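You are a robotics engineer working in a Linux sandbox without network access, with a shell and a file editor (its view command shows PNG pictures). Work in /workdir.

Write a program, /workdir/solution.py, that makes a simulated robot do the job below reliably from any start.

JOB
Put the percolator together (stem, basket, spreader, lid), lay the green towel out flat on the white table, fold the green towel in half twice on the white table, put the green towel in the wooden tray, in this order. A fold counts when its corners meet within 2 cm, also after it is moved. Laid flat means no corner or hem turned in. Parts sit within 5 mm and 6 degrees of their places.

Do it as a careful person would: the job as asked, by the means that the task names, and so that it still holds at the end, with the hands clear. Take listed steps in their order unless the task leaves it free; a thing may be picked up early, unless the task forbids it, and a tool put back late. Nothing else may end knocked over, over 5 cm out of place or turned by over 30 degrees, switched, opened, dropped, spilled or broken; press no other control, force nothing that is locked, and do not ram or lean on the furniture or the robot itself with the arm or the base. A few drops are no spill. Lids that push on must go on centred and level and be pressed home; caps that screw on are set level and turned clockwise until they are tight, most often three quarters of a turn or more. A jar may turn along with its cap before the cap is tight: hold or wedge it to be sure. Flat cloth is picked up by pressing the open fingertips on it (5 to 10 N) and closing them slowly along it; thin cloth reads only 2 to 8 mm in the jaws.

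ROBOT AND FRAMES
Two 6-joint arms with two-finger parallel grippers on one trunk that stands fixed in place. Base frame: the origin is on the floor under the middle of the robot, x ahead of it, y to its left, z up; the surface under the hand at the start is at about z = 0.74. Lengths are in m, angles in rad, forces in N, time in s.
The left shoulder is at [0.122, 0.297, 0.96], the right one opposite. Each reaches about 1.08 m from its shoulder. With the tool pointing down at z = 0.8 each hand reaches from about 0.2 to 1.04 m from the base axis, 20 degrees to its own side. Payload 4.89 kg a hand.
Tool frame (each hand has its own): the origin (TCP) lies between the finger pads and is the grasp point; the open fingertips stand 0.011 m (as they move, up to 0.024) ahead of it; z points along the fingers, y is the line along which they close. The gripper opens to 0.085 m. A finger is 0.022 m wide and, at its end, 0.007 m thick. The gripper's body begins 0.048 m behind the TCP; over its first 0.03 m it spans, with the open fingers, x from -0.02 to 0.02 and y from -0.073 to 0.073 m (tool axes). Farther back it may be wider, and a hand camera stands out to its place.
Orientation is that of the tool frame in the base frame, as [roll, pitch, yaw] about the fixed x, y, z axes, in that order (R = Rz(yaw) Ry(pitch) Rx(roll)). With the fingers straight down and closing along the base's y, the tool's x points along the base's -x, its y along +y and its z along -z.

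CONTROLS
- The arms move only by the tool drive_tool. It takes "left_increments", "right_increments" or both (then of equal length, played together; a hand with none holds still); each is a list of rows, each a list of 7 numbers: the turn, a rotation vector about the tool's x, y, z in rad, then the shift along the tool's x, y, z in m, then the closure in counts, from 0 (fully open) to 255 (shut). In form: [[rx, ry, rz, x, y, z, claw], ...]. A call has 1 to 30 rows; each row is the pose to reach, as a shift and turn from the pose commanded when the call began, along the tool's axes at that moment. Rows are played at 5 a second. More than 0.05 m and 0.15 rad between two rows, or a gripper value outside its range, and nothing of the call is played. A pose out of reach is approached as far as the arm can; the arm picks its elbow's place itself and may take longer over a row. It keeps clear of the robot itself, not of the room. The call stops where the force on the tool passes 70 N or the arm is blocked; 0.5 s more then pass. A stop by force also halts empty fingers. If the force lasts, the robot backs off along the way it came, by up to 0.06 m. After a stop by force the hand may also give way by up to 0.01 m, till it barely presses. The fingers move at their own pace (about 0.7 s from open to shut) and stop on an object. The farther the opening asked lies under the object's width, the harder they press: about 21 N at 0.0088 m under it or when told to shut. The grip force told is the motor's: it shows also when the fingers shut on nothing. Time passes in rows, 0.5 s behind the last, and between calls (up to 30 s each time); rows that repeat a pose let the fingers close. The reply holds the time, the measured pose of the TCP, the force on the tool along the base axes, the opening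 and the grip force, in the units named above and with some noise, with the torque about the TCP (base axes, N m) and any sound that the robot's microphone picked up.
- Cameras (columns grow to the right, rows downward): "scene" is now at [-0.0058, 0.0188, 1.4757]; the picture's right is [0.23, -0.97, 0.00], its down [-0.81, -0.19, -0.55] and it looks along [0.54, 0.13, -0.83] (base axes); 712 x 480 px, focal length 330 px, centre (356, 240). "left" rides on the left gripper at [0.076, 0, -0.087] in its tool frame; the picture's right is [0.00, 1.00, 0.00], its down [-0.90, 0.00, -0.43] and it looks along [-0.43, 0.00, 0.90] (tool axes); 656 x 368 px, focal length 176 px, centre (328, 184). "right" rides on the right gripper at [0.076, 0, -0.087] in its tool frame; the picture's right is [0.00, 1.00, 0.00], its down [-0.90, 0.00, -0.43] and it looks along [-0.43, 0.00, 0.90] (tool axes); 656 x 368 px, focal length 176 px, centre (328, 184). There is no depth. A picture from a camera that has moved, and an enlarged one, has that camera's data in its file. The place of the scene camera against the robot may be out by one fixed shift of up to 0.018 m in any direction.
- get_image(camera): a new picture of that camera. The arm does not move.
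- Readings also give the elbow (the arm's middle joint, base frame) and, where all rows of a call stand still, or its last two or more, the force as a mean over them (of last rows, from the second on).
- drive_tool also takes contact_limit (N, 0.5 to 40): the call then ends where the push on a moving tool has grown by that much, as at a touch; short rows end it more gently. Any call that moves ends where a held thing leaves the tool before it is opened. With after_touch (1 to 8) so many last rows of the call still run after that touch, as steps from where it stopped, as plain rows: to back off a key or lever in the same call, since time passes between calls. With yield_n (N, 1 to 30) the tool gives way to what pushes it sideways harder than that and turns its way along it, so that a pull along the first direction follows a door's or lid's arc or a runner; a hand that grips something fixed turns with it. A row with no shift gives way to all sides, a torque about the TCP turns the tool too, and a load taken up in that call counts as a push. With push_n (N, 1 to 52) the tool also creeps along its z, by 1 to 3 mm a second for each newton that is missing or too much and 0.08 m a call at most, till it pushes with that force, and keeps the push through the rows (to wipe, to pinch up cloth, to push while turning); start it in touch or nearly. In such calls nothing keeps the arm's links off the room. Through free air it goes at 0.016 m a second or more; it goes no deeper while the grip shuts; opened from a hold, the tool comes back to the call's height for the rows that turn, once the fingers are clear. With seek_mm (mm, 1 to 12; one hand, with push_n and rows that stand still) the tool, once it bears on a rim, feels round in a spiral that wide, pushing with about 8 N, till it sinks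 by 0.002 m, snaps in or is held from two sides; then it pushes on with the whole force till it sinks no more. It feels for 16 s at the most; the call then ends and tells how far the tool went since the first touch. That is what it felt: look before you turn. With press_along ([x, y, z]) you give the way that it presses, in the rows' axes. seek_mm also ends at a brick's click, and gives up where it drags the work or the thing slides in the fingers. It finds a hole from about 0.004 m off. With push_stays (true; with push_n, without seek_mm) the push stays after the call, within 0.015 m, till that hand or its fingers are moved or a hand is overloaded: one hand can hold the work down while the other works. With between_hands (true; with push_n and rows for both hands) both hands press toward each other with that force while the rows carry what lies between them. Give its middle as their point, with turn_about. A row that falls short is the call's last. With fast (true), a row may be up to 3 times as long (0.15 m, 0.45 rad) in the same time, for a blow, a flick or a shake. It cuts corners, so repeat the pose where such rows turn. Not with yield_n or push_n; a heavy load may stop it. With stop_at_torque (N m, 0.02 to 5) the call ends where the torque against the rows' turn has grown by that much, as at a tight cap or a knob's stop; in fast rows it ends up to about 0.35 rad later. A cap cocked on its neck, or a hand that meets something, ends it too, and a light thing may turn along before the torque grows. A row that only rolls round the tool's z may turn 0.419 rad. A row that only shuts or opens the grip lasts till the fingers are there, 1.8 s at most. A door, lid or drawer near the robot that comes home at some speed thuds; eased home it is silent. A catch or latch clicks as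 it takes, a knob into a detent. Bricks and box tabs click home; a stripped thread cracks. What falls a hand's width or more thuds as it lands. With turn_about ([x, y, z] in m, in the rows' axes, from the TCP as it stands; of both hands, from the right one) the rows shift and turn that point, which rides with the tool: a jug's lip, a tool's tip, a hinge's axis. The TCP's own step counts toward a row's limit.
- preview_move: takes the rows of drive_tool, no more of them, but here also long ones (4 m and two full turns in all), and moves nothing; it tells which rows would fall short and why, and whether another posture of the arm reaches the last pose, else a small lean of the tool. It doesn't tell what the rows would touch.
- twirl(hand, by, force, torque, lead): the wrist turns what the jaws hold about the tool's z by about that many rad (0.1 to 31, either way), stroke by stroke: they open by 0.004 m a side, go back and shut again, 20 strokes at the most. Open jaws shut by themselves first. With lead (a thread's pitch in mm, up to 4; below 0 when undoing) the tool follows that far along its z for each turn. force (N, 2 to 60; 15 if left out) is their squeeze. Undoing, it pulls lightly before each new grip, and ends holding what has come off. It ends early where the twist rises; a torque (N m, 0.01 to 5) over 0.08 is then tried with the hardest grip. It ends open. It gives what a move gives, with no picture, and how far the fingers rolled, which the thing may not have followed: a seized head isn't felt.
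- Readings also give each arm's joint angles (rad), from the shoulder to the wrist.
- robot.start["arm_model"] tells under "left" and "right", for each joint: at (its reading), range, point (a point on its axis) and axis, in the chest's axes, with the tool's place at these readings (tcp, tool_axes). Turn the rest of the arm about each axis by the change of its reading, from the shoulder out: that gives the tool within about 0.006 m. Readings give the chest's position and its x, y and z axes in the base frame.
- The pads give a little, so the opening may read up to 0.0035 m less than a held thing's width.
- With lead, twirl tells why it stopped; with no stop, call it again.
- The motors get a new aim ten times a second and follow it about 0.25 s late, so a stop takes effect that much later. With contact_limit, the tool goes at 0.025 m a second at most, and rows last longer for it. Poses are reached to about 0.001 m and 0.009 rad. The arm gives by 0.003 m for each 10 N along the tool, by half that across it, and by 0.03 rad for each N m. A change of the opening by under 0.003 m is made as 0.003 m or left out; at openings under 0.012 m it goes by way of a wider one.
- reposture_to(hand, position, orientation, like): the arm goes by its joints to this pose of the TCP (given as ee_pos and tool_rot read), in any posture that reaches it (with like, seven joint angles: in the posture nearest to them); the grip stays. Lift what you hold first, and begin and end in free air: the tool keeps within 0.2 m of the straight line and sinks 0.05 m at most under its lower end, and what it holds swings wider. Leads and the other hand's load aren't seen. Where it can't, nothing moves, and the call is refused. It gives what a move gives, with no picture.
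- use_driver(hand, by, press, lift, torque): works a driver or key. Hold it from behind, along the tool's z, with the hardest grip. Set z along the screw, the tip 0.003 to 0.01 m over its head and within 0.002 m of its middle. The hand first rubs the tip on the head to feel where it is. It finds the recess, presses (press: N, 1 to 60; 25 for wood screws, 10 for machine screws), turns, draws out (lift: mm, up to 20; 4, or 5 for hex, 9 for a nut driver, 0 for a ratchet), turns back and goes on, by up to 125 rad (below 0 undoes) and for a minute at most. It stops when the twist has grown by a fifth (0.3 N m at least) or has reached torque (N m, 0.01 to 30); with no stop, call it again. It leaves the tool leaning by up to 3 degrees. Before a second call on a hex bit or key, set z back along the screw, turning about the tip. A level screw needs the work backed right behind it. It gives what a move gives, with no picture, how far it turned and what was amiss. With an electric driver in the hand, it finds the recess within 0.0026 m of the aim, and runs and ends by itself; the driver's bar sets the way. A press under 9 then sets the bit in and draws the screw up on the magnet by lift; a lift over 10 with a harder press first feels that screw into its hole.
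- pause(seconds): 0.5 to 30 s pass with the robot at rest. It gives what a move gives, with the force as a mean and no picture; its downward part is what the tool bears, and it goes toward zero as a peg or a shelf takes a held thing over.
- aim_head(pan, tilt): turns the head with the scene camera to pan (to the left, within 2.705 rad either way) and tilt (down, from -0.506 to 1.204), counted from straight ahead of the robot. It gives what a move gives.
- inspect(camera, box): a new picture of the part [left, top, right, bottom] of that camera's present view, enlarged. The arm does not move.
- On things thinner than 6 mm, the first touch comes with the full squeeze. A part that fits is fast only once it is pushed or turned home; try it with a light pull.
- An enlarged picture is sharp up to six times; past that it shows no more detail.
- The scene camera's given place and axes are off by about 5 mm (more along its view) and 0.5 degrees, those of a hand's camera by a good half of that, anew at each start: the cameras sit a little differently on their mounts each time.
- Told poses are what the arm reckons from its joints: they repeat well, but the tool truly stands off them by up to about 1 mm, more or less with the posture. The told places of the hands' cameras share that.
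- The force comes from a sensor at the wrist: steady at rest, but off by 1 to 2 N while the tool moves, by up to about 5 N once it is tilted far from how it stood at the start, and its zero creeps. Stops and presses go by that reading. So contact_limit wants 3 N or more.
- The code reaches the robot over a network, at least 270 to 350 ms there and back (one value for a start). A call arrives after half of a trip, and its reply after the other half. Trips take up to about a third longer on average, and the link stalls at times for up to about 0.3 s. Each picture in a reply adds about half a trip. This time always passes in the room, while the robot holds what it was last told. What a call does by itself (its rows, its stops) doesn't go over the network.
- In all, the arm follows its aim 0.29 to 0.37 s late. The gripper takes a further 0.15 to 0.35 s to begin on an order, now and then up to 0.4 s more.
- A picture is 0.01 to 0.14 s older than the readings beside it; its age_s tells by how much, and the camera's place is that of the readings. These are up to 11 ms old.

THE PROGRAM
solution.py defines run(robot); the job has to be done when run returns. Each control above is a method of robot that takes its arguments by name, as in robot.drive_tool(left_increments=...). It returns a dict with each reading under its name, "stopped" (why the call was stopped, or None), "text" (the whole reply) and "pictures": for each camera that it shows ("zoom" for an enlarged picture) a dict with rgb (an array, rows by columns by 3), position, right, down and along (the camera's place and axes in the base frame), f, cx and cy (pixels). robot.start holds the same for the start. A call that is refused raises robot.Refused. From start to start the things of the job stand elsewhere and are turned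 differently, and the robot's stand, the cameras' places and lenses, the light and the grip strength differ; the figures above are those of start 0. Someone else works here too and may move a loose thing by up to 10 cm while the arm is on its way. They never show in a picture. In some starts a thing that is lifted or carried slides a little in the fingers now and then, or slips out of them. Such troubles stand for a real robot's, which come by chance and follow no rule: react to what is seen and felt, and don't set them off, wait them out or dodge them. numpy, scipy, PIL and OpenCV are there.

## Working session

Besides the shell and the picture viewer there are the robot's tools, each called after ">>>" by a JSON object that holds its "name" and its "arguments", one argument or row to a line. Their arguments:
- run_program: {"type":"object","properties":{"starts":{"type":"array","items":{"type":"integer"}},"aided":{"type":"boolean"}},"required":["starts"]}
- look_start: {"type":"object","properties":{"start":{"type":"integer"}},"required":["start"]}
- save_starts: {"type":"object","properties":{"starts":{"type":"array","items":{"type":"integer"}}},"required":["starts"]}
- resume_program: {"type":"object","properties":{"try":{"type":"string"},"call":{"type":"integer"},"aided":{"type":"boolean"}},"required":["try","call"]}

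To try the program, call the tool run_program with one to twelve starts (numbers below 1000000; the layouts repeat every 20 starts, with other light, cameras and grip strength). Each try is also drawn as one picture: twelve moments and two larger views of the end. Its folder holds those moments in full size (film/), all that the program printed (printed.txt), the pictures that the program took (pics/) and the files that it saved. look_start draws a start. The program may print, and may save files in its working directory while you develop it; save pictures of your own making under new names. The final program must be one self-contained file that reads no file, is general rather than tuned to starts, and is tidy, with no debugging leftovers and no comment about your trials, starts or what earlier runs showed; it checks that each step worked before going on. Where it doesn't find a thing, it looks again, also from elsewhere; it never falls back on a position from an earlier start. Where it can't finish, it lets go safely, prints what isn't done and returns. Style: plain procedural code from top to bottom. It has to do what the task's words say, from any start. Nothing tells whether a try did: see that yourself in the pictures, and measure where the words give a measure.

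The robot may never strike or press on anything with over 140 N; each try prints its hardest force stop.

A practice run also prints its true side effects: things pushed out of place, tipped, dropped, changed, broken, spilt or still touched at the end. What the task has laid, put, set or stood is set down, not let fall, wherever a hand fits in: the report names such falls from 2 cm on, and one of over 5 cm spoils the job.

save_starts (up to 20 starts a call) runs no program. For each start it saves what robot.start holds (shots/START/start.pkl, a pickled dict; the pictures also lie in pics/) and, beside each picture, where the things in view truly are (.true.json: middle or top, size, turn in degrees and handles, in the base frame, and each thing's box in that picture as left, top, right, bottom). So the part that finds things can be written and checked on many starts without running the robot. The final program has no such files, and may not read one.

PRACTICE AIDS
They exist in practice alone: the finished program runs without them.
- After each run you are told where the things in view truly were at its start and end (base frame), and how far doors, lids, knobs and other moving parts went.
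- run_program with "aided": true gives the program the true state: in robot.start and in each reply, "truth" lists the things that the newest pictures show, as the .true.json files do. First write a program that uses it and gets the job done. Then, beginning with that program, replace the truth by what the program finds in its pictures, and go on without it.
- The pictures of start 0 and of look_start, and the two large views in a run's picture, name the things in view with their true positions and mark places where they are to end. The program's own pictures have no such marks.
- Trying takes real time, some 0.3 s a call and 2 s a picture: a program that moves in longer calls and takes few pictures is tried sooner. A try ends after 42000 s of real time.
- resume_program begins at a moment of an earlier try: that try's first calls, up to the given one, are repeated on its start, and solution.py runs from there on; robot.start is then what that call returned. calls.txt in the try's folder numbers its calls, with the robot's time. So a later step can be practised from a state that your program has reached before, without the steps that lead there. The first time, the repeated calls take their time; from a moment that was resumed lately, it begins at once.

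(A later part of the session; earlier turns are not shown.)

```bash
cd /workdir && cat src/d_cloth_seeing.py src/e_cloth_moves.py
```

```text
# ---------------------------------------------------------------- seeing the towel
# The towel is checked. Along two of its hems runs the edge of a green stripe; the other two are white.

LONG, SHORT, PERIOD, STRIPE = 0.442, 0.287, 0.039, 0.017
FIRST_STRIPE = (-0.004, 0.018)  # from a green and from a white hem to the middle of the nearest stripe
CELL = 0.002


def clear_of_things(xy):
    """How far points lie inside the bare part of the table."""
    return np.minimum(inset(S['table'], xy), -np.maximum(inset(S['board'], xy), inset(S['tray'], xy)))


def dye_map(pics, z=TABLE + 0.002):
    """A map of the towel's dye, each cell from the camera most nearly over it: 0 for white, 0.6 in a stripe, 1 where stripes cross."""
    dye, slant = 0.0, np.inf
    for pic in pics:
        rgb, seen, xy = plan_view(pic, S['table']['at'], TABLE_SIZE, CELL, z)
        seen &= inset(S['board'], xy) < -0.008
        r, g, b = np.log(rgb + 6).transpose(2, 0, 1)
        hue = 1.6 * g - r - 0.6 * b
        hue = np.maximum(seen * (hue - np.median(hue[seen] if seen.any() else hue)), -0.03).astype(np.float32)
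        ground = cv2.blur(cv2.morphologyEx(cv2.blur(hue, (5, 5)), cv2.MORPH_OPEN, np.ones((27, 27))), (15, 15))
        here_slant = np.where(seen, np.linalg.norm(xy - pic['position'][:2], axis=2), np.inf)
        dye, slant = np.where(here_slant < slant, hue - ground, dye), np.minimum(here_slant, slant)
    full = max(0.4, np.percentile(dye[dye > 0.1], 90)) if np.any(dye > 0.1) else 1.0
    dye = np.interp(dye / full, [0.06, 0.18, 0.35, 0.85], [0, 0.6, 0.7, 1]).astype(np.float32)
    _, patch = cv2.connectedComponents(cv2.dilate((dye > 0.4).astype(np.uint8), np.ones((11, 11))))
    crossings = np.bincount(patch[dye > 0.9], minlength=patch.max() + 1)
    dye *= crossings[patch] > max(30, 0.1 * crossings.max())
    return {'dye': dye, 'known': np.isfinite(slant), 'xy': xy, 'points': xy[dye > 0.45]}


def dye_at(cloth, xy, layer='dye'):
    return sample(np.asarray(cloth[layer], np.float32), ((xy - cloth['xy'][0, 0]) / CELL + 0.5)[..., ::-1])


def weave(a, b, firsts):
    """The dye at distances a and b inside two hems."""
    sa, sb = [np.clip((STRIPE / 2 - np.abs((t - first + PERIOD / 2) % PERIOD - PERIOD / 2)) / 0.004 + 0.5, 0, 1) for t, first in zip((a, b), firsts)]
    return (np.clip(np.minimum(a, b) / 0.004 + 0.5, 0, 1) * (0.6 * (sa + sb) - 0.2 * sa * sb)).astype(np.float32)


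def find_corners(cloth, least=0.55):
    """Corners that lie open on the table, best first. Seen from a corner, the cloth lies left of its first hem."""
    points = cloth['points']
    if len(points) < 20:
        return []
    t = np.arange(-14, 29) * CELL
    a, b = np.meshgrid(t, t, indexing='ij')
    weight = (np.exp(-(a * a + b * b) / (2 * SIG ** 2)) * np.where(np.minimum(a, b) < 0, OUT, 1)).astype(np.float32)
    models = [weave(a, b, (i, j)) for i in FIRST_STRIPE for j in FIRST_STRIPE]
    rough = []
    for turn in np.radians(np.arange(0, 360, 6)):
        U = np.array([heading(turn), perp(heading(turn))])
        spans = [np.arange(along.min() - 0.06, along.max() + 0.07, CELL) for along in (points @ U.T).T]
        grid = np.dstack(np.meshgrid(*spans, indexing='ij')) @ U
        dye = dye_at(cloth, grid)
        power = cv2.matchTemplate(dye * dye, weight, cv2.TM_CCORR)
        for kind, model in enumerate(models):
            score = (2 * cv2.matchTemplate(dye, weight * model, cv2.TM_CCORR) - power) / (weight * model ** 2).sum()
            rows, cols = np.nonzero((score == cv2.dilate(score, np.ones((15, 15)))) & (score > 0.25))
            rough += [(score[r, c], kind, grid[r + 14, c + 14], turn) for r, c in zip(rows, cols)]
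    tried, found = [], []
    for rigid, kind, at, turn in sorted(rough, key=lambda r: -r[0]):
        if len(tried) < 30 and all(k != kind or apart(at, p) > 0.012 for k, p in tried):
            tried.append((kind, at))
            scale = np.sqrt(weight / (weight * models[kind] ** 2).sum())

            def misses(x):
                u, v = x[4] * heading(x[2]), x[5] * heading(x[3])
                gaps = scale * (dye_at(cloth, at + 0.03 * x[:2] + a[..., None] * u + b[..., None] * v) - models[kind])
                return np.append(gaps, PRI * np.array([x[3] - x[2] - QUARTER, x[4] - 1, x[5] - 1, 2 * max(0, x[4] - 1), 2 * max(0, x[5] - 1)]))
            best = least_squares(lambda x: misses(x + [-1, -1, turn - 1, turn + QUARTER - 1, 0, 0]), np.ones(6), diff_step=0.02, max_nfev=12)
            x = best.x + [-1, -1, turn - 1, turn + QUARTER - 1, 0, 0]
            found.append({'at': at + 0.03 * x[:2], 'hems': [heading(x[2]), heading(x[3])], 'score': 0.6 * (1 - 2 * best.cost) + 0.4 * rigid, 'fit': rigid, 'kind': kind})
    corners = []
    for corner in sorted(found, key=lambda c: -c['score']):
        seen = dye_at(cloth, corner['at'] + 0.015 * np.mgrid[-1:2, -1:2].T, 'known').mean() > 0.85
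        if seen and corner['score'] > least and all(apart(corner['at'], c['at']) > 0.035 for c in corners):
            corners.append(corner)
    return corners
SIG,OUT,PRI=0.03,2,0.35


# ---------------------------------------------------------------- handling cloth
# A hold tells how the cloth is carried: 'way' is the bearing along which it would be laid down, with the cloth
# trailing behind; 'hands' gives each hand's distance to the left of that line, and its yaw counted from it.

SHUT = fingertips(0)


def reaching(hand, xy, height, yaw, most=1.3):
    """The pose with the shut fingertips this high over a point, leaning no more than the arm needs."""
    outward, best = unit(xy - np.array([0.06, 0.42 * SIDE[hand]])), (-9, None)
    for lean in np.arange(0, most + 0.01, 0.13):
        q = pose(xy, TABLE + height, yaw, lean * outward * (1 if apart(xy, [0.06, 0.42 * SIDE[hand]]) > 0.45 else -1))
        q = shifted(q, -SHUT * axes(q)[:, 2])
        best = max(best, (room(hand, q), q), key=lambda b: b[0])
        if best[0] >= 0.025:
            break
    return best[1]


def tip(hand):
    return here(hand)[:3] + SHUT * axes(here(hand))[:, 2]


def holding(hold, middle, height, way, most=1.3):
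    return {h: reaching(h, middle + beside * perp(heading(way)), height, way + yaw, most) for h, (beside, yaw) in hold['hands'].items()}


def present_hold(hands, way):
    middle = np.mean([tip(h)[:2] for h in hands], 0)
    return {'way': way, 'middle': middle, 'hands': {h: ((tip(h)[:2] - middle) @ perp(heading(way)), here(h)[3] - way) for h in hands}}


def lay_profile(length, last):
    """Distances still to go and heights, for laying down cloth that hangs this long: it brushes the table, and is then paid out."""
    rest = (length - 0.047 - last) / 0.88
    steps = [(rest + 0.14, length + 0.02), (rest + 0.12, length), (rest + 0.06, length - 0.017), (rest, length - 0.047)]
    return steps + [(rest * t, last + 0.88 * rest * t) for t in (0.67, 0.33, 0)]


def plan_lay(holds, length, width, wish, last=0.008):
    """The best of these holds, with the way and the end point for laying cloth on the bare table, and the poses that do it.
    wish gives a further cost for the laid cloth's middle and way."""
    profile, options = lay_profile(length, last), []
    ends = np.mgrid[0.3:0.95:0.025, -0.5:0.6:0.02].reshape(2, -1).T
    along, across = [t.reshape(-1, 1) for t in np.mgrid[0:1:9j, -0.5:0.5:7j]]
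    for way in np.arange(24) * np.pi / 12:
        u = heading(way)
        sheet = across * width * perp(u)
        clear = clear_of_things(ends[:, None] + sheet + (0.035 - along * (length + 0.035)) * u).min(1)
        swept = ends[:, None] + sheet - along * profile[0][0] * u
        off = np.minimum(np.linalg.norm(swept - S['pot'][:2], axis=2) - 0.1, inset(S['table'], swept) - 0.01).min(1)
        cost = 30 * np.maximum(0, 0.025 - clear) + 30 * np.maximum(0, -off) + 2 * np.maximum(0, -clear_of_things(swept).min(1)) + wish(ends - length / 2 * u, way)
        for hold in holds:
            turn = wrap(way - hold['way'])
            options += [(cost[k] + 0.03 * abs(turn), hold, hold['way'] + turn, ends[k]) for k in np.argsort(cost)[:60:4]]
    best = (np.inf,)
    for cost, hold, way, end in sorted(options, key=lambda o: o[0]):
        if cost >= best[0]:
            break
        start, keys = end - profile[0][0] * heading(way), []
        steps = [(end - s * heading(way), height, way, 1.3 if s else 0.27) for s, height in profile]
        steps[:0] = [(hold['middle'] + t * (start - hold['middle']), profile[0][1], hold['way'] + t * (way - hold['way']), 1.3) for t in (0.2, 0.4, 0.6, 0.8)]
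        for step in steps[::-1]:
            keys.insert(0, holding(hold, *step))
            cost += 30 * max(0, 0.02 - margin(keys[0])) + (0.02 if keys[1:] else 0.5) * max(np.hypot(*q[4:]) for q in keys[0].values())
            if cost >= best[0]:
                break
        else:
            best = (cost, keys, end, way)
    return best


def bring(goals, width=0.085):
    """Takes empty hands to their poses, together or one after the other, whichever keeps them clear."""
    def worst(legs):
        now, least = dict(S['asked']), 1.0
        for leg in legs:
            least = min(least, *(margin({**now, **{h: now[h] + t * (q - now[h]) for h, q in leg.items()}}) for t in (0.25, 0.5, 0.75)))
            now.update(leg)
        return least
    low = {h: at_height(here(h), TABLE + 0.12) for h in goals if here(h)[2] < TABLE + 0.12}
    if low:
        move(low)
    high, rest = [{h: at_height(q, max(q[2], 1.0)) for h, q in poses.items()} for poses in (goals, {h: here(h) for h in goals})]
    routes = [[goals], [rest, high, goals]] + [[rest] + [{h: high[h]} for h in order if h in goals] + [goals] for order in (HANDS, HANDS[::-1])]
    for leg in max(routes, key=lambda legs: min(worst(legs), 0.02)):
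        if not move(leg, width=width):
            return False
    return True


def pinch(goals, width, force):
    """Presses the open fingertips on the cloth and closes them slowly along it."""
    move({h: [at_height(q, TABLE + 0.07), at_height(q, TABLE + fingertips(width) + 0.005)] for h, q in goals.items()}, width=width, step=0.03)
    closing = np.linspace(width, 0, round(width / 0.007) + 1)[1:]
    play({h: [(here(h), w) for w in (*[width] * 6, *closing, 0)] for h in goals}, push_n=force)
    dbg('  pinched', *[(h, here(h)[:4], '%.4f' % opening(h)) for h in goals])


def has_cloth(*hands):
    return all(opening(h) > 0.0012 for h in hands)


def open_out(ways, width):
    """Lets go just over the table, each hand giving way so that its pleat opens toward that side."""
    play({h: [(pose(tip(h)[:2] + 0.3 * w * way, TABLE + 0.002 + fingertips(w), here(h)[3]) if np.hypot(*here(h)[4:]) < 0.02 else
               shifted(here(h), [*(0.3 * w * way), TABLE + 0.004 + fingertips(w) - SHUT - tip(h)[2]]), w) for w in np.linspace(0, width, 6)] for h, way in ways.items()})
    move({h: shifted(here(h), 0.08 * UP) for h in ways})


def follow(keys, **options):
    return move({h: [key[h] for key in keys] for h in keys[0]}, **options)


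def lay(holds, length, width, wish, last=0.008):
    """Lifts the held cloth till it hangs, carries it to a free place and lays it down. Gives the way it was laid, or None."""
    cost, keys, end, way = plan_lay(holds, length, width, wish, last)
    dbg('  lay', cost, 'end', end, 'way', way, 'margin', min(margin(key) for key in keys))
    if follow(keys[:5], step=0.035, turn=0.1, hold=4) and has_cloth(*keys[0]):
        dbg_scene('hanging')
        if follow(keys[5:], step=0.025, turn=0.1, hold=1) and has_cloth(*keys[0]):
            dbg_scene('laid')
            return way
    return None


def put_down():
    """Lowers whatever the hands hold onto the table and lets go."""
    hands = [h for h in HANDS if S['width'][h] < 0.005]
    if hands:
        move({h: reaching(h, tip(h)[:2], 0.025 + 0.03 * (clear_of_things(tip(h)[:2]) < 0.03), here(h)[3]) for h in hands}, step=0.03)
        move({h: here(h) for h in hands}, width=0.05, hold=2)
        move({h: shifted(here(h), 0.1 * UP) for h in hands})


def stretch(hold):
    """Draws the two hands apart till the cloth between them is taut. Gives the hold as it then is."""
    def spread(span):
        return dict(hold, hands={h: (math.copysign(span / 2, beside), yaw) for h, (beside, yaw) in hold['hands'].items()})
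    span = apart(tip('left')[:2], tip('right')[:2])
    spots = [(S['middle'] + [dx, 0], hold['way'] + turn) for turn in np.radians(np.arange(-90, 91, 15)) for dx in (0, -0.05, 0.05)]

    def cost(middle, way):
        steps = [(span, hold['middle'] + t * (middle - hold['middle']), hold['way'] + t * (way - hold['way'])) for t in (0.5, 1)] + [(0.53, middle, way)]
        return abs(way - hold['way']) + apart(middle, S['middle']) + 100 * sum(max(0, 0.025 - margin(holding(spread(d), m, 0.2, w, 0.4))) for d, m, w in steps)
    middle, way = min(spots, key=lambda spot: cost(*spot))
    keys = [holding(hold, hold['middle'] + t * (middle - hold['middle']), height, hold['way'] + t * (way - hold['way']), 0.4) for t, height in ((0, 0.1), (0.5, 0.2), (1, 0.2))]
    follow(keys, step=0.03, turn=0.1, hold=2)
    dbg_scene('slack')
    taut = not move(holding(spread(0.55), middle, 0.2, way, 0.4), step=0.005, contact_limit=3)
    span = apart(tip('left')[:2], tip('right')[:2])
    dbg('  taut', taut, span, S['last']['left_force'], S['last']['right_force'], '%.4f %.4f' % (opening('left'), opening('right')))
    dbg_scene('taut')
    return dict(spread(span - 0.012), middle=middle, way=way), span
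```

```bash
cd /workdir && cat src/f_flatten.py src/z_run.py dev/r1.py dev/debug.py dev/build.py
```

```text
# ---------------------------------------------------------------- laying the towel flat

INSET_ALONG, INSET_ACROSS = 0.032, 0.011  # where a corner is pinched: along one hem, and in from it


def find_work_place():
    """Notes the middle of the bare table between the board and the tray."""
    x = max(0.55, S['table']['at'][0] - 0.17)
    line = np.stack([np.full(200, x), np.linspace(S['tray']['at'][1], S['board']['at'][1], 200)], 1)
    S['middle'] = line[clear_of_things(line).argmax()]
    strip = line[np.minimum(*[clear_of_things(line + [dx, 0]) for dx in (-0.08, 0.08)]) > 0]
    S['middle'] = strip.mean(0) if len(strip) else S['middle']


def look_at_towel():
    """The dye map from both hands' cameras, side by side over the work place."""
    for z, radius in ((1.1, 0.22), (1.2, 0.5)):
        spots = {h: S['middle'] + [0.03, SIDE[h] * 0.12] for h in HANDS}
        bring({h: camera_over(h, spots[h], z, SIDE[h] * QUARTER) for h in HANDS})
        cloth = dye_map([picture(h, np.append(spots[h] + [0, SIDE[h] * 0.04], TABLE), radius) for h in HANDS])
        if len(cloth['points']) > 1500:
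            return cloth
    raise Unfinished('the towel was not found on the table')


def still_there(hand, cloth, xy):
    """Whether the cloth under the hand still lies as it did in the map."""
    now = dye_map([picture(hand, np.append(xy, TABLE), 0.1)])
    patch = xy + np.mgrid[-0.06:0.06:41j, -0.06:0.06:41j].T
    seen = (dye_at(now, patch, 'known') > 0.99) & (dye_at(cloth, patch, 'known') > 0.99)
    new = dye_at(now, patch)[seen]
    alike = max((new * old).sum() / (0.5 * (new * new + old * old).sum() + 1e-6) for old in (dye_at(cloth, patch + d)[seen] for d in 0.003 * np.mgrid[-1:2, -1:2].reshape(2, -1).T))
    dbg('  still there', alike, seen.mean())
    return alike > 0.6


def corner_pinch(hand, corner, held, away):
    """The pose for pinching a corner so that it can hang by this hem: the jaws close along the other one.
    Of the two yaws, the one is taken that leaves more room and puts the camera on the side given."""
    along, across = corner['hems'][1 - held], corner['hems'][held]
    xy = corner['at'] + INSET_ALONG * along + INSET_ACROSS * across
    poses = [reaching(hand, xy, 0.005, bearing(along) + QUARTER + k * np.pi, 0.14) for k in range(-3, 3)]
    return max(poses, key=lambda q: min(margin({hand: q}), 0.02) - 0.004 * heading(q[3]) @ away - 0.002 * abs(q[3]))


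def take_corner(hand, cloth, q):
    """Pinches at this pose, if the cloth still lies there. True if the hand then holds cloth."""
    for width, force in ((0.045, 7), (0.06, 10)):
        if not bring({hand: at_height(q, TABLE + 0.11)}) or not still_there(hand, cloth, q[:2]):
            return False
        pinch({hand: q}, width, force)
        move({hand: shifted(here(hand), 0.012 * UP)})
        if has_cloth(hand):
            return True
        move({hand: here(hand)}, width=width, hold=1)
    return False


def other(hand):
    return HANDS[hand == 'left']


def trail_out(hand, corner):
    """Lets the towel hang from one corner, and draws it out on the table for the other hand."""
    base = np.array([0.06, -0.42 * SIDE[hand]])

    def wish(middles, way):
        far = [np.linalg.norm(middles + s * heading(way) - base, axis=1) for s in (-0.25, 0.0)]
        return 10 * np.maximum(0, np.maximum(*far) - 0.82) + 10 * np.maximum(0, 0.36 - far[0]) + 0.3 * (1 - SIDE[hand] * math.sin(way))
    return lay([present_hold([hand], bearing(-sum(corner['hems'])))], 0.5, 0.2, wish, 0.015)


def hang_out(grips):
    """With a corner in each hand, draws the towel taut and lays it down. grips gives each hand's held hem and free hem."""
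    line = unit(tip('left')[:2] - tip('right')[:2])
    side = np.sign(sum(SIDE[h] * perp(grips[h][0]) @ grips[h][1] for h in HANDS) or 1)
    way = bearing(side * perp(line))
    hold = present_hold(HANDS, way)
    hold['hands'] = {h: (beside, yaw + wrap(bearing(-SIDE[h] * line) - bearing(grips[h][0]))) for h, (beside, yaw) in hold['hands'].items()}
    hold, span = stretch(hold)
    if not has_cloth(*HANDS):
        return False
    length = (LONG if span < 0.34 else SHORT) - INSET_ALONG
    way = lay([hold], length, span + 0.02, lambda middles, way: 0.5 * np.linalg.norm(middles - S['middle'], axis=1))
    if way is not None:
        open_out({h: heading(way) for h in HANDS}, 0.045)
    return way is not None


def open_by_corners(cloth, corners):
    """Takes the best corner, draws the towel out from it, takes another with the other hand, and lays the towel down from both."""
    tries = [(h, c, corner_pinch(h, c, held, np.array([0, SIDE[h]]))) for h in HANDS for c in corners[:3] for held in (0, 1)]
    first, corner, q = max(tries, key=lambda t: t[1]['score'] + 10 * min(0, room(t[0], t[2]) - 0.02) + 0.05 * SIDE[t[0]] * (t[2][1] - S['middle'][1]))
    second = other(first)
    park(second)
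    if not take_corner(first, cloth, q):
        return False
    yaw = here(first)[3]
    way = trail_out(first, corner)
    if way is None:
        return False
    hems = [heading(bearing(hem) + here(first)[3] - yaw) for hem in corner['hems']]
    spot = tip(first)[:2] - 0.36 * heading(way)
    bring({second: camera_over(second, spot, 1.1, -SIDE[first] * QUARTER)})
    cloth = dye_map([picture(second, np.append(spot, TABLE), 0.24)])
    corners = [c for c in find_corners(cloth) if apart(c['at'], tip(first)[:2]) > 0.19]
    dbg_corners(cloth, corners)
    if not corners:
        return False
    corner = max(corners, key=lambda c: c['score'] + 0.1 * (apart(c['at'], tip(first)[:2]) < 0.44))
    toward = unit(tip(first)[:2] - corner['at'])
    held = int(corner['hems'][1] @ toward > corner['hems'][0] @ toward)
    if not take_corner(second, cloth, corner_pinch(second, corner, held, -toward)):
        return False
    return hang_out({first: (hems[1 - held], hems[held]), second: (corner['hems'][held], corner['hems'][1 - held])})
def run(robot):
    begin(robot)
    survey()
    park('right')
    assemble()


def run(robot):
    begin(robot)
    survey()
    park('right')
    S['over'] = OVER_POT
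    views = [((0.04, 0.0), 0.95, -QUARTER), ((-0.07, 0.0), 0.96, 0), ((0.0, -0.11), 1.06, 0), ((0.0, -0.07), 0.96, QUARTER), ((0.08, 0.0), 1.02, 2 * QUARTER), ((0.0, 0.09), 1.0, 2 * QUARTER)]
    overview(['pot'])
    S['pot'] = calibrate('left', shape_of('pot'), S['pot'], 0.075, views) * [1, 1, 1, 0, 0, 0]
    find_furniture()
    S['assembled'] = True
    find_work_place()
    dbg('middle', S['middle'])
    cloth = look_at_towel()
    corners = find_corners(cloth)
    dbg_corners(cloth, corners)
    dbg('result', open_by_corners(cloth, corners))
    put_down()
    cloth = look_at_towel()
    dbg_corners(cloth, find_corners(cloth))

import pickle, time, traceback
np.set_printoptions(precision=4, suppress=True, linewidth=200, legacy='1.25')
_T0 = time.time()
NAMES = {'pot': 'percolator pot', 'stem': 'pump stem', 'basket': 'coffee basket', 'spreader': 'spreader disc', 'lid': 'percolator lid'}
def _fmt(a):
    if isinstance(a, (float, np.floating)): return '%.3f' % a
    if isinstance(a, (tuple, list)): return '(' + ' '.join(_fmt(x) for x in a) + ')'
    return str(a)
def dbg(*a):
    with open('log.txt', 'a') as f:
        f.write('%3d %4.0f ' % (S.get('calls', 0), S['last'].get('clock', 0)) + ' '.join(_fmt(x) for x in a) + '\n')
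def truth():
    return S.get('truth', {})
def dbg_picture(pic):
    S['n'] = S.get('n', 0) + 1
    pickle.dump({'pic': pic, 'truth': truth(), 'asked': dict(S['asked']), 'call': S.get('calls', 0), 'S': {k: S[k] for k in ('table', 'board', 'tray', 'mount', 'pot') if k in S}}, open('shot%03d.pkl' % S['n'], 'wb'))
def dbg_part(tag, name, place, share):
    t = truth().get(NAMES[name])
    e = ''
    if t:
        e = 'err %s tilt %.1f/%d' % (np.round(1000 * (point_on(place, PARTS[name]['top'] / 2) - t['centre'] + ([0.0105, 0, 0] if name == 'pot' else 0)), 1), math.degrees(math.atan(np.hypot(*place[3:5]))), t['tilt'])
    dbg(tag, name, '#%d' % S['n'], place[:5], share, e)
def dbg_furniture():
    S.setdefault('furn', {}).update({k: v for k, v in truth().items() if k in FURN.values()})
    dbg('furniture', *[(k, S[k]['score'], S[k]['at'], S[k]['turn'], 'err', np.round(1000 * (S[k]['at'] - S['furn'][n].get('top', S['furn'][n].get('centre'))[:2])) if n in S['furn'] else '?') for k, n in FURN.items()])
def dbg_scene(tag):
    if not S.get('peek', True): return
    r = S['robot'].inspect(camera='scene', box=[200, 40, 620, 323])
    S['k'] = S.get('k', 0) + 1
    cv2.imwrite('peek%02d_%s.png' % (S['k'], tag), r['pictures']['zoom']['rgb'][..., ::-1])
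    dbg_towel('    peek%02d %s' % (S['k'], tag))
def dbg_towel(tag):
    t = truth().get('green towel')
    if t:
        C = np.array(t['own_corners'])
        dbg(tag, str(np.round(C * 1000).astype(int).tolist()).replace(' ', ''), 'open', t['lies_open'], 'top', t['top_z'], 'd01,02,03,12,13,23', [int(1000 * apart(C[i], C[j])) for i in range(4) for j in range(i + 1, 4)])
def dbg_corners(cloth, corners):
    t = truth().get('green towel')
    C = np.array(t['own_corners'])[:, :2] if t else np.zeros((1, 2))
    dbg('  corners #%d' % S['n'], *['%.2f k%d c%d:%d' % (c['score'], c['kind'], np.linalg.norm(C - c['at'], axis=1).argmin(), 1000 * np.linalg.norm(C - c['at'], axis=1).min()) for c in corners[:6]])
    dbg_towel('    truth')
FURN = {'table': 'white table', 'board': 'draining board', 'tray': 'linen tray'}
class _Spy:
    def __init__(self, robot):
        self._r = robot; self.start = robot.start; self.Refused = robot.Refused
    def __getattr__(self, k):
        f = getattr(self._r, k)
        def g(**kw):
            r = f(**kw)
            S['calls'] = S.get('calls', 0) + 1
            t = r.get('truth')
            if t and r.get('pictures'):
                S['truth'] = {o['name']: o for o in (t['things'] if isinstance(t, dict) else t)}
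            return r
        return g
def _safe(f):
    def g(*a, **k):
        try: return f(*a, **k)
        except Exception: dbg('DBG FAILED', traceback.format_exc()[-200:])
    return g
for _k in [k for k in globals() if k.startswith('dbg_')]: globals()[_k] = _safe(globals()[_k])
_run = run
def run(robot):
    try:
        _run(_Spy(robot))
    except Exception:
        dbg(traceback.format_exc())
        print(traceback.format_exc()[-400:])
    dbg('real time %.0f' % (time.time() - _T0))
"""build.py dev|final [run file]"""
import sys, glob, re
files = sorted(glob.glob('/workdir/src/[a-y]_*.py')) + [sys.argv[2] if len(sys.argv) > 2 else '/workdir/src/z_run.py']
s = ''.join(open(f).read() for f in files)
if sys.argv[1] == 'dev':
    s += open('/workdir/dev/debug.py').read()
else:
    s = ''.join(l for l in s.splitlines(True) if not re.match(r'\s*dbg(_\w+)?\(', l))
compile(s, 'solution.py', 'exec')
open('/workdir/solution.py', 'w').write(s)
print(len(s.splitlines()), 'lines')
```

```bash
cd /workdir && cat src/b_seeing.py
```

```text
# ---------------------------------------------------------------- pictures

def project(pic, points):
    d = np.asarray(points, float) - pic['position']
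    depth = np.maximum(d @ pic['along'], 0.01)
    return np.stack([pic['cx'] + pic['f'] * (d @ pic['right']) / depth, pic['cy'] + pic['f'] * (d @ pic['down']) / depth], -1)


def remounted(pic, mount):
    """The picture with its camera shifted and turned by a correction given in the camera's own axes."""
    A = np.array([pic['right'], pic['down'], pic['along']]).T
    right, down, along = (A @ Rot.from_rotvec(mount[3:]).as_matrix()).T
    return dict(pic, position=pic['position'] + A @ mount[:3], right=right, down=down, along=along)


def picture(hand, centre=None, radius=0.0):
    """A picture from a hand's camera: whole, or enlarged to what lies within radius of a point."""
    if centre is None:
        pic = S['robot'].get_image(camera=hand)['pictures'][hand]
    else:
        q, lens = measured(hand), S['lens'][hand]
        R, size = axes(q), np.array(lens['rgb'].shape[1::-1], float)
        camera = dict(lens, position=q[:3] + R @ lens['position'], **{k: R @ lens[k] for k in ('right', 'down', 'along')})
        uv = project(camera, [centre + radius * np.append(heading(a), 0) for a in np.arange(12) * np.pi / 6])
        low, high = np.clip([uv.min(0), uv.max(0)], 0, size)
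        half = size / 2 * np.clip(((high - low) / size).max(), 1 / 5, 0.99)
        middle = np.clip((low + high) / 2, half, size - half)
        pic = S['robot'].inspect(camera=hand, box=[int(v) for v in (*(middle - half), *(middle + half))])['pictures']['zoom']
    pic = remounted(dict(pic, position=np.asarray(pic['position'])), S['mount'][hand])
    dbg_picture(pic)
    return pic


def camera_over(hand, xy, z, yaw):
    """The pose that puts the hand's camera over a point, or as near to that as the arm has room for."""
    return within_reach(hand, pose(np.asarray(xy) + 0.076 * heading(yaw), z, yaw))


def sample(image, uv):
    uv = np.asarray(uv - 0.5, np.float32)
    return cv2.remap(image, uv[..., 0], uv[..., 1], cv2.INTER_LINEAR)


def open_view(pic, uv):
    """Which of these points lie in the picture and clear of the hand's own open fingers."""
    h, w = pic['rgb'].shape[:2]
    side, down = np.abs(uv[..., 0] - pic['cx']) / pic['f'], (uv[..., 1] - pic['cy']) / pic['f']
    hand = (down > 0.1) & (side < 0.55 + 1.25 * (down - 0.1)) & ((side > 0.27) | (down > 0.53))
    return (uv[..., 0] > 1) & (uv[..., 0] < w - 1) & (uv[..., 1] > 1) & (uv[..., 1] < h - 1) & ~hand


def plan_view(pic, middle, size, cell, z, turn=0.0):
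    """A picture laid onto a level plane, rows along heading(turn): its colours, what of it is seen, and each cell's place."""
    a, b = [(np.arange(n) - (n - 1) / 2) * cell for n in np.round(np.array(size) / cell).astype(int)]
    xy = middle + a[:, None, None] * heading(turn) + b[None, :, None] * perp(heading(turn))
    uv = np.clip(project(pic, np.dstack([xy, np.full(xy.shape[:2], z)])), -9, 9999)
    blur = max(0.4, 0.4 * pic['f'] * cell / (pic['position'][2] - z))
    return sample(cv2.GaussianBlur(pic['rgb'].astype(np.float32), (0, 0), blur), uv), open_view(pic, uv), xy


def mosaic(pics, middle, size, cell, z):
    """Maps of a level plane, mostly from the camera that looks most straight down: 'edges' (complex numbers that
    turn twice as fast as the edge does), 'tint' (greener than red, beside the table) and 'holes' (dark spots)."""
    maps, total = {'edges': 0, 'tint': 0, 'holes': 0}, 0.02
    for pic in pics:
        rgb, seen, xy = plan_view(pic, middle, size, cell, z)
        if not seen.any():
            continue
        tone = np.log(rgb + 40)
        slope = (cv2.Sobel(tone, cv2.CV_32F, 0, 1) + 1j * cv2.Sobel(tone, cv2.CV_32F, 1, 0)) / 8
        slant = np.linalg.norm(xy - pic['position'][:2], axis=2) / (pic['position'][2] - z)
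        weight = cv2.erode(seen.astype(np.uint8), np.ones((5, 5))) / (1 + slant ** 2) ** 3
        hue, grey = tone[..., 1] - tone[..., 0], cv2.blur(tone.mean(2), (3, 3))
        maps['edges'] += weight * (slope * slope).sum(2) / ((np.abs(slope) ** 2).sum(2) + 0.02 ** 2)
        maps['tint'] += weight * (hue - np.median(hue[seen]))
        maps['holes'] += weight * (cv2.morphologyEx(grey, cv2.MORPH_CLOSE, np.ones((7, 7))) - grey)
        total += weight
    return {'xy': xy, 'cell': cell, **{k: m / total for k, m in maps.items()}}


# ---------------------------------------------------------------- finding shapes by their edges
# A shape is its edges' points and tangents in its own frame. Its place is
# [x, y, z of its base, slope of its axis toward x, toward y, turn about the axis].

def circles(*rings):
    """The shape made of level circles, each given as (radius, height)."""
    points, tangents = [], []
    for radius, height in rings:
        a = np.linspace(0, 2 * np.pi, int(16 + 1600 * radius), endpoint=False)
        points.append(np.stack([radius * np.cos(a), radius * np.sin(a), height + 0 * a], 1))
        tangents.append(np.stack([-np.sin(a), np.cos(a), 0 * a], 1))
    return np.concatenate(points), np.concatenate(tangents)


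def rectangle(size):
    """The shape made of a level rectangle's sides, without their ends."""
    t, (x, y) = np.linspace(-0.45, 0.45, 60)[:, None], np.eye(3)[:2]
    sides = [(s * a * (a[:2] @ size) / 2 + t * b * (b[:2] @ size), b + 0 * t) for a, b in ((x, y), (y, x)) for s in (1, -1)]
    return tuple(np.concatenate(part) for part in zip(*sides))


def axes_at(place):
    z = unit([place[3], place[4], 1.0])
    x = unit(np.cross([0, 1, 0], z))
    return np.array([x, np.cross(z, x), z]).T @ Rot.from_euler('z', place[5]).as_matrix()


def shape_scores(maps, shape, turn=0.0):
    """For every cell of a mosaic, how well the shape centred there lies on the edges."""
    points, tangents = [(part[:, :2] @ [1, 1j]) * np.exp(1j * turn) for part in shape]
    cells = np.round(np.array([points.real, points.imag]) / maps['cell']).astype(int)
    n = np.abs(cells).max(1) + 3
    kernel = np.zeros(2 * n + 1, complex)
    np.add.at(kernel, tuple(cells + n[:, None]), -tangents.conj() ** 2 / len(points))
    kernel = cv2.GaussianBlur(kernel.real, (0, 0), 0.7) + 1j * cv2.GaussianBlur(kernel.imag, (0, 0), 0.7)
    return fftconvolve(maps['edges'], kernel[::-1, ::-1], 'same').real


def find_rectangle(maps, size, turns, filled=None):
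    """The best place and turn for a rectangle of this size, by its edges and by what fills it."""
    best, xy = {'score': -1.0}, maps['xy']
    for turn in turns:
        score = shape_scores(maps, rectangle(size), turn)
        if filled is not None:
            area = inset({'at': xy.mean((0, 1)), 'turn': turn, 'size': size}, xy) > 0
            score = (score + fftconvolve(filled, area / area.sum(), 'same')) / 2
        if score.max() > best['score']:
            best = {'score': score.max(), 'at': xy.reshape(-1, 2)[score.argmax()], 'turn': turn, 'size': np.array(size)}
    return best


def outline(pic, shape, place):
    """Where a shape's points lie in a picture, and the edges' normals there."""
    uv, ahead = [project(pic, place[:3] + points @ axes_at(place).T) for points in (shape[0], shape[0] + 1e-4 * shape[1])]
    return uv, (ahead - uv)[:, ::-1] * [1, -1] / np.linalg.norm(ahead - uv, axis=1, keepdims=True)


def nearest_edges(slopes, uv, normals, reach):
    """The edge nearest to each point along its normal, and whether there is one within reach pixels."""
    t = np.arange(-reach - 1, reach + 1.01, 0.5)
    gx, gy = [sample(g, uv[:, None] + t[None, :, None] * normals[:, None]) for g in slopes]
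    nx, ny = normals[:, 0, None, None], normals[:, 1, None, None]
    across, along = np.linalg.norm(gx * nx + gy * ny, axis=2), np.linalg.norm(gy * nx - gx * ny, axis=2)
    a, b, c = across[:, :-2], across[:, 1:-1], across[:, 2:]
    peak = (b >= a) & (b > c) & (b > 0.01) & (along[:, 1:-1] < 0.5 * b)
    i, k = np.arange(len(uv)), (peak * np.minimum(b, 0.06) * np.exp(-(t[1:-1] / (reach + 1)) ** 2)).argmax(1)
    a, b, c = a[i, k], b[i, k], c[i, k]
    return uv + (t[k + 1] + 0.25 * (c - a) / np.maximum(2 * b - a - c, 1e-6))[:, None] * normals, peak[i, k]


def fit_shape(shape, pic, slopes, place, slack):
    """Lays a shape onto the edges next to it. slack tells how far each number of its place may be out.
    Gives the place and the share of the shape's points that lie on an edge."""
    spread = np.diag(np.pad(slack, (0, 6 - len(slack))))[np.flatnonzero(slack)]
    change = np.zeros(len(spread))
    for reach in (5, 3, 2, 2):
        uv, normals = outline(pic, shape, place + change @ spread)
        edges, found = nearest_edges(slopes, uv, normals, reach)

        def misses(x):
            gaps = ((outline(pic, shape, place + x @ spread)[0] - edges) * normals).sum(1)
            return np.concatenate([gaps[found], 0.5 * x])
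        best = least_squares(misses, change, loss='cauchy', f_scale=0.3 * reach, max_nfev=12)
        change = best.x
    return place + change @ spread, (np.abs(best.fun[:-len(change)]) < 0.8).sum() / len(uv)


def find_shape(shape, pic, guesses, span, slack):
    """Searches a picture for a shape within span (level, upright) of some guesses at its place, and fits it."""
    tone = np.log(cv2.GaussianBlur(pic['rgb'].astype(np.float32), (0, 0), 0.9) + 40)
    gx, gy = slopes = [cv2.Sobel(tone, cv2.CV_32F, dx, 1 - dx, scale=1 / 8) for dx in (1, 0)]
    strength = (gx * gx + gy * gy).sum(2) + 0.02 ** 2
    field = cv2.GaussianBlur(np.dstack([(gx * gx - gy * gy).sum(2) / strength, 2 * (gx * gy).sum(2) / strength]), (0, 0), 1.2)
    step = 3 * apart(pic['position'], guesses[0][:3] + shape[0].mean(0)) / pic['f']
    level, upright = [np.arange(-(s // d), s // d + 1) * d for s, d in zip(span, (step, 2.5 * step))]
    shifts = np.stack(np.meshgrid(level, level, upright), -1).reshape(-1, 3)
    starts = []
    for guess in guesses:
        nx, ny = outline(pic, shape, guess)[1].T
        points = guess[:3] + shape[0] @ axes_at(guess).T
        scores = np.concatenate([(sample(field, project(pic, points + part[:, None])) * np.stack([nx * nx - ny * ny, 2 * nx * ny], 1)).sum((1, 2))
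                                 for part in np.array_split(shifts, len(shifts) // 4000 + 1)])
        starts += [(scores[k], shifted(guess, shifts[k])) for k in np.argsort(scores)[-2:]]
    starts = sorted(starts, key=lambda s: -s[0])[:5]
    return max((fit_shape(shape, pic, slopes, start, slack) for _, start in starts), key=lambda fit: fit[1])


def calibrate(hand, shape, place, radius, views, prepare=dict):
    """Finds how the hand's camera truly sits, from views of a level shape of known height. Gives the shape's place."""
    seen = []
    for offset, z, yaw in views:
        move({hand: camera_over(hand, place[:2] + offset, z, yaw)}, width=0.085)
        pic = prepare(picture(hand, place[:3] + shape[0].mean(0), radius))
        found, share = find_shape(shape, pic, [place], (0.014, 0.015), [0.01, 0.01, 0.01, 0.02, 0.02, 0.03])
        dbg('  view', found - place, share)
        if share > 0.45:
            seen.append((pic, *outline(pic, shape, found)))
    if len(seen) < len(views) - 1:
        return None
    spread = np.diag([0.01, 0.01, 0, 0, 0, 0.03] + [0.003] * 3 + [0.006] * 3)[[0, 1, *range(5, 12)]]

    def misses(x):
        change = x @ spread
        gaps = [((outline(remounted(pic, change[6:]), shape, place + change[:6])[0] - uv) * normals).sum(1) for pic, uv, normals in seen]
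        return np.concatenate([*(g * 2 / math.sqrt(len(g)) for g in gaps), 0.7 * x])
    best = least_squares(misses, np.zeros(len(spread)))
    miss = math.sqrt((best.fun[:-len(spread)] ** 2).sum() / len(seen)) / 2
    dbg('calibrated', hand, best.x @ spread, miss)
    if miss > 2:
        return None
    S['mount'][hand] = S['mount'][hand] + (best.x @ spread)[6:]
    return place + (best.x @ spread)[:6]


# ---------------------------------------------------------------- the table, the draining board and the tray

TABLE_SIZE, BOARD_SIZE, TRAY_SIZE = (0.82, 1.27), (0.35, 0.25), (0.3, 0.225)
BOARD, TRAY_RIM = TABLE + 0.009, TABLE + 0.028
ANY_TURN = np.radians(np.arange(-90, 90, 3))


def wood_only(pic):
    """The picture with wood in one even shade and all else in another."""
    tone = np.log(cv2.GaussianBlur(pic['rgb'].astype(np.float32), (0, 0), 0.6) + 20)
    hue = tone[..., 0] - tone[..., 1]
    wood = np.clip((hue - np.median(hue[tone[..., 1] > np.percentile(tone[..., 1], 70)])) / 0.16 - 0.15, 0, 1)
    return dict(pic, rgb=np.dstack([120 + 40 * wood] * 3))


def find_furniture():
    """Finds the table, the draining board and the tray in the pictures from high above. True if all are there."""
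    pics = [remounted(pic, S['mount'][hand]) for hand, pic in S['survey']]
    maps = mosaic(pics, np.array([0.7, 0.1]), (1.4, 2.0), 0.005, TABLE)
    S['table'] = find_rectangle(maps, TABLE_SIZE, np.radians(np.arange(-8, 8.1)))
    maps = mosaic(pics, S['table']['at'], TABLE_SIZE, 0.004, BOARD)
    S['board'] = find_rectangle(maps, BOARD_SIZE, ANY_TURN, maps['tint'] > 0.04)
    maps = mosaic(pics, S['table']['at'], TABLE_SIZE, 0.004, TRAY_RIM)
    S['tray'] = find_rectangle(maps, TRAY_SIZE, ANY_TURN, maps['tint'] < -0.1)
    dbg_furniture()
    return S['table']['score'] > 0.25 and S['board']['score'] > 0.45 and S['tray']['score'] > 0.6


def survey():
    """Looks over the whole table, and trues the right hand's camera on the tray's rim."""
    S['survey'] = []
    for x in (0.47, 0.62, 0.36):
        move({h: [at_height(here(h), max(here(h)[2], 1.1)), pose((x, y), 1.2)] for h, y in zip(HANDS, (0.35, -0.2))}, width=0.085)
        S['survey'] += [(h, picture(h)) for h in HANDS]
        if find_furniture():
            break
    else:
        raise Unfinished('the table, the draining board and the tray were not all found')
    views = [((-0.04, 0.0), 1.12, 0), ((0.0, 0.05), 0.98, -QUARTER), ((-0.03, 0.0), 0.98, 0), ((0.0, -0.05), 0.98, QUARTER), ((0.06, 0.0), 1.04, 1.6 * QUARTER)]
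    calibrate('right', rectangle(TRAY_SIZE), np.array([*S['tray']['at'], TRAY_RIM, 0, 0, S['tray']['turn']]), 0.2, views, wood_only)
```

```bash
cd /workdir && python3 dev/build.py dev dev/r1.py && cat dev/env.py dev/mont.py
```

```text
1212 lines
import sys, glob; sys.path.insert(0, '/workdir/dev')
for _f in sorted(glob.glob('/workdir/src/[a-y]_*.py')): exec(compile(open(_f).read(), _f, 'exec'))
def run(r): pass
exec(open('/workdir/dev/debug.py').read())
def dbg(*a): print(*[_fmt(x) for x in a])
from util import save
def shot(f, use=True):
    d = pickle.load(open(f, 'rb')); p = d['pic']
    for k in ('position', 'right', 'down', 'along'): p[k] = np.array(p[k])
    if use: S.update(d.get('S', {})); S['truth'] = d.get('truth', {})
    return p
def overlay(pic, shape, place, size=300):
    uv=project(pic, place[:3]+shape[0]@axes_at(place).T); c=(uv.min(0)+uv.max(0))/2; R=(uv.max(0)-uv.min(0)).max()*0.65; s=size/(2*R)
    M=np.array([[s,0,size/2-s*(c[0]-0.5)],[0,s,size/2-s*(c[1]-0.5)]])
    im=cv2.warpAffine(pic['rgb'],M,(size,size),flags=cv2.INTER_CUBIC)
    for q in (uv-c)*s+size/2: cv2.circle(im,(int(round(q[0]*8)),int(round(q[1]*8))),6,(255,0,0),-1,cv2.LINE_AA,3)
    return im
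import sys
from PIL import Image, ImageDraw
import os
def mont(files, out, cols=2, scale=1.0):
    ims=[Image.open(f).convert('RGB') for f in files]
    ims=[i.resize((int(i.width*scale),int(i.height*scale)),Image.LANCZOS) for i in ims]
    w=max(i.width for i in ims); h=max(i.height for i in ims)
    rows=(len(ims)+cols-1)//cols
    M=Image.new('RGB',(w*cols,h*rows))
    for k,i in enumerate(ims):
        d=ImageDraw.Draw(i); d.text((3,3),'/'.join(files[k].split('/')[-3:]),fill=(255,255,0))
        M.paste(i,((k%cols)*w,(k//cols)*h))
    M.save(out)
if __name__=='__main__':
    mont(sys.argv[4:], sys.argv[1], int(sys.argv[2]), float(sys.argv[3]))
```

>>> {"name": "run_program", "arguments": {
  "starts": [21,22],
  "aided": true
}}

```text
start 21: the program ran to its end; ended at 153 s after 70 calls; force stops 0; side effects: none; picture: runs/045_start21/film.png
truly, at the start (base frame, m): pump stem middle [0.67, 0.492, 0.808], turned -123.0 degrees; coffee basket middle [0.478, 0.463, 0.769], turned -90.0 degrees; spreader disc middle [0.357, 0.5, 0.757], turned -170.0 degrees; percolator lid middle [0.368, 0.299, 0.767], turned -168.0 degrees; green towel middle [0.541, 0.105, 0.757], its own corners [[0.518, 0.231, 0.741], [0.453, 0.134, 0.741], [0.621, 0.044, 0.741], [0.587, 0.223, 0.741]], 31% lying open; white table top [0.675, -0.005, 0.74], turned -90.0 degrees; linen tray top [0.532, -0.443, 0.745], turned -90.0 degrees; percolator pot middle [0.546, 0.335, 0.814], turned -90.0 degrees; draining board middle [0.475, 0.395, 0.744], turned -90.0 degrees
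truly, at the end (base frame, m): pump stem middle [0.67, 0.492, 0.808], turned -123.0 degrees; coffee basket middle [0.478, 0.463, 0.769], turned -90.0 degrees; spreader disc middle [0.357, 0.5, 0.757], turned -170.0 degrees; percolator lid middle [0.368, 0.299, 0.767], turned -168.0 degrees; green towel middle [0.579, 0.047, 0.744], its own corners [[0.307, 0.081, 0.742], [0.701, -0.12, 0.741], [0.758, 0.144, 0.741], [0.525, -0.087, 0.741]], 58% lying open; white table top [0.675, -0.005, 0.74], turned -90.0 degrees; linen tray top [0.532, -0.443, 0.745], turned -90.0 degrees; percolator pot middle [0.546, 0.335, 0.814], turned -90.0 degrees; wooden tray middle [0.532, -0.443, 0.754], turned -90.0 degrees; draining board middle [0.475, 0.395, 0.744], turned -90.0 degrees

start 22: the program ran to its end; ended at 162 s after 70 calls; force stops 0; side effects: none; picture: runs/045_start22/film.png
truly, at the start (base frame, m): pump stem middle [0.648, 0.604, 0.811], turned -35.0 degrees; coffee basket middle [0.478, 0.563, 0.769], turned -90.0 degrees; spreader disc middle [0.361, 0.549, 0.757], turned 91.0 degrees; percolator lid middle [0.33, 0.403, 0.767], turned 21.0 degrees; green towel middle [0.541, 0.205, 0.757], its own corners [[0.518, 0.331, 0.741], [0.453, 0.234, 0.741], [0.621, 0.144, 0.741], [0.587, 0.323, 0.741]], 31% lying open; white table top [0.675, 0.095, 0.74], turned -90.0 degrees; linen tray top [0.498, -0.316, 0.745], turned -84.0 degrees; percolator pot middle [0.546, 0.435, 0.814], turned -90.0 degrees; draining board middle [0.475, 0.495, 0.744], turned -90.0 degrees; wooden tray middle [0.498, -0.316, 0.754], turned -84.0 degrees
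truly, at the end (base frame, m): pump stem middle [0.648, 0.604, 0.811], turned -35.0 degrees; coffee basket middle [0.478, 0.563, 0.769], turned -90.0 degrees; spreader disc middle [0.361, 0.549, 0.757], turned 91.0 degrees; percolator lid middle [0.33, 0.403, 0.767], turned 21.0 degrees; green towel middle [0.568, 0.167, 0.745], its own corners [[0.305, 0.184, 0.741], [0.683, 0.003, 0.744], [0.73, 0.26, 0.741], [0.529, 0.031, 0.746]], 52% lying open; white table top [0.675, 0.095, 0.74], turned -90.0 degrees; linen tray top [0.498, -0.316, 0.745], turned -84.0 degrees; percolator pot middle [0.546, 0.435, 0.814], turned -90.0 degrees; wooden tray middle [0.498, -0.316, 0.754], turned -84.0 degrees; draining board middle [0.475, 0.495, 0.744], turned -90.0 degrees
```

```bash
cd /workdir && tail -n +14 runs/045_start21/log.txt | cut -c1-250; tail -n 16 runs/045_start22/log.txt | cut -c1-250; python3 dev/mont.py /tmp/m.png 3 0.7 runs/045_start21/peek*.png
```

```text
 34   57   view [-0.0028 -0.003   0.0027  0.0032 -0.0009 -0.    ] 0.899
 34   57 calibrated left [-0.0032 -0.0001  0.      0.      0.      0.0004 -0.0028 -0.0005  0.0034 -0.0004  0.0016 -0.003 ] 0.327
 34   57 furniture (table 0.550 [ 0.6775 -0.0025] 0.000 err [2. 2.]) (board 0.608 [0.4735 0.3955] 0.000 err [-2.  1.]) (tray 0.938 [ 0.5335 -0.4405] 0.000 err [1. 3.])
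 34   57 middle [ 0.55   -0.0288]
 37   63   corners #19 0.94 k3 c2:78 0.84 k1 c0:12 0.83 k2 c3:2 0.76 k3 c2:110 0.69 k2 c1:65 0.56 k0 c1:27
 37   63     truth [[518,231,741],[453,134,741],[621,44,741],[587,223,741]] open 0.310 top 0.806 d01,02,03,12,13,23 (116 213 69 190 160 182)
 40   74   still there 0.941 0.992
 42   83   pinched (left [ 0.6318  0.0003  0.7663 -0.2366] 0.0024)
 43   84   lay 0.150 end [0.825 0.3  ] way 1.047 margin 0.033
 46   94     peek01 hanging [[505,-223,844],[485,-335,1011],[516,-238,1180],[519,-238,948]] open 0.080 top 1.282 d01,02,03,12,13,23 (202 336 106 197 120 232)
 49  104     peek02 laid [[574,-47,745],[760,32,752],[759,296,741],[675,42,741]] open 0.330 top 0.783 d01,02,03,12,13,23 (202 389 134 264 86 267)
 51  109   corners #21 0.87 k0 c0:0 0.67 k2 c0:54 0.64 k3 c1:28 0.64 k0 c1:57 0.55 k2 c3:78
 51  109     truth [[574,-47,745],[760,32,752],[759,296,741],[675,42,741]] open 0.330 top 0.783 d01,02,03,12,13,23 (202 389 134 264 86 267)
 53  116   still there 0.963 0.995
 55  123   pinched (right [ 0.604  -0.0285  0.765   1.7675] 0.0024)
 58  129     peek03 slack [[427,-200,928],[690,1,741],[638,165,861],[521,-76,741]] open 0.190 top 0.955 d01,02,03,12,13,23 (380 426 243 209 185 293)
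 59  132   stopped: stopped in row 6 (left hand): the force on the tool changed by as much as was asked; the commanded pose now li
 59  132   taut True 0.429 (-0.500 -1.000 0.000) (1.200 0.800 -0.200) 0.0024 0.0024
 60  132     peek04 taut [[416,-212,932],[668,-1,741],[652,178,858],[529,-76,767]] open 0.170 top 0.955 d01,02,03,12,13,23 (380 461 241 214 160 296)
 60  132   lay 0.065 end [0.525 0.1  ] way 1.833 margin 0.031
 62  137     peek05 hanging [[405,-303,1005],[738,-256,769],[820,-175,939],[573,-272,830]] open 0.130 top 1.037 d01,02,03,12,13,23 (410 439 244 205 176 286)
 64  143     peek06 laid [[309,56,744],[702,-121,741],[747,134,741],[525,-89,741]] open 0.560 top 0.766 d01,02,03,12,13,23 (431 444 260 258 179 314)
 66  147 result True
 70  152   corners #24 0.92 k1 c1:3 0.89 k1 c3:4 0.83 k3 c2:32 0.75 k3 c2:126 0.74 k3 c2:185 0.70 k3 c3:205
 70  152     truth [[307,81,742],[701,-120,741],[758,144,741],[525,-87,741]] open 0.580 top 0.766 d01,02,03,12,13,23 (442 455 275 270 179 328)
 70  152 real time 334
 49  111     peek02 laid [[517,27,741],[695,187,741],[794,321,741],[640,126,741]] open 0.370 top 0.783 d01,02,03,12,13,23 (239 403 157 166 82 248)
 51  117   corners #21 0.90 k0 c0:0 0.64 k0 c3:103 0.63 k0 c3:134 0.62 k3 c3:118
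 51  117     truth [[517,27,741],[695,187,741],[794,321,741],[640,126,741]] open 0.370 top 0.783 d01,02,03,12,13,23 (239 403 157 166 82 248)
 53  124   still there 0.987 0.997
 55  131   pinched (right [0.5505 0.0405 0.7657 1.6308] 0.0024)
 58  137     peek03 slack [[412,-61,925],[676,136,742],[689,238,922],[532,59,741]] open 0.150 top 0.958 d01,02,03,12,13,23 (376 407 250 207 163 299)
 59  140   stopped: stopped in row 5 (right hand): the force on the tool changed by as much as was asked; the commanded pose now l
 59  140   taut True 0.415 (-2.200 -2.000 -0.300) (1.800 1.700 0.100) 0.0027 0.0024
 60  140     peek04 taut [[404,-70,926],[659,131,741],[696,247,921],[528,70,756]] open 0.150 top 0.958 d01,02,03,12,13,23 (373 431 252 217 145 294)
 60  140   lay 0.036 end [0.525 0.22 ] way 1.833 margin 0.029
 62  145     peek05 hanging [[413,-186,999],[742,-145,792],[826,-96,1000],[590,-142,824]] open 0.140 top 1.037 d01,02,03,12,13,23 (390 422 252 229 155 297)
 64  151     peek06 laid [[316,177,741],[685,0,744],[736,258,741],[532,30,746]] open 0.490 top 0.769 d01,02,03,12,13,23 (409 427 261 263 155 305)
 66  156 result True
 70  161   corners #24 0.91 k1 c1:2 0.76 k1 c3:2 0.75 k2 c0:15 0.73 k3 c2:32 0.68 k3 c0:44 0.65 k3 c1:129
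 70  161     truth [[305,184,741],[683,3,744],[730,260,741],[529,31,746]] open 0.520 top 0.765 d01,02,03,12,13,23 (419 431 271 261 156 304)
 70  161 real time 373
```

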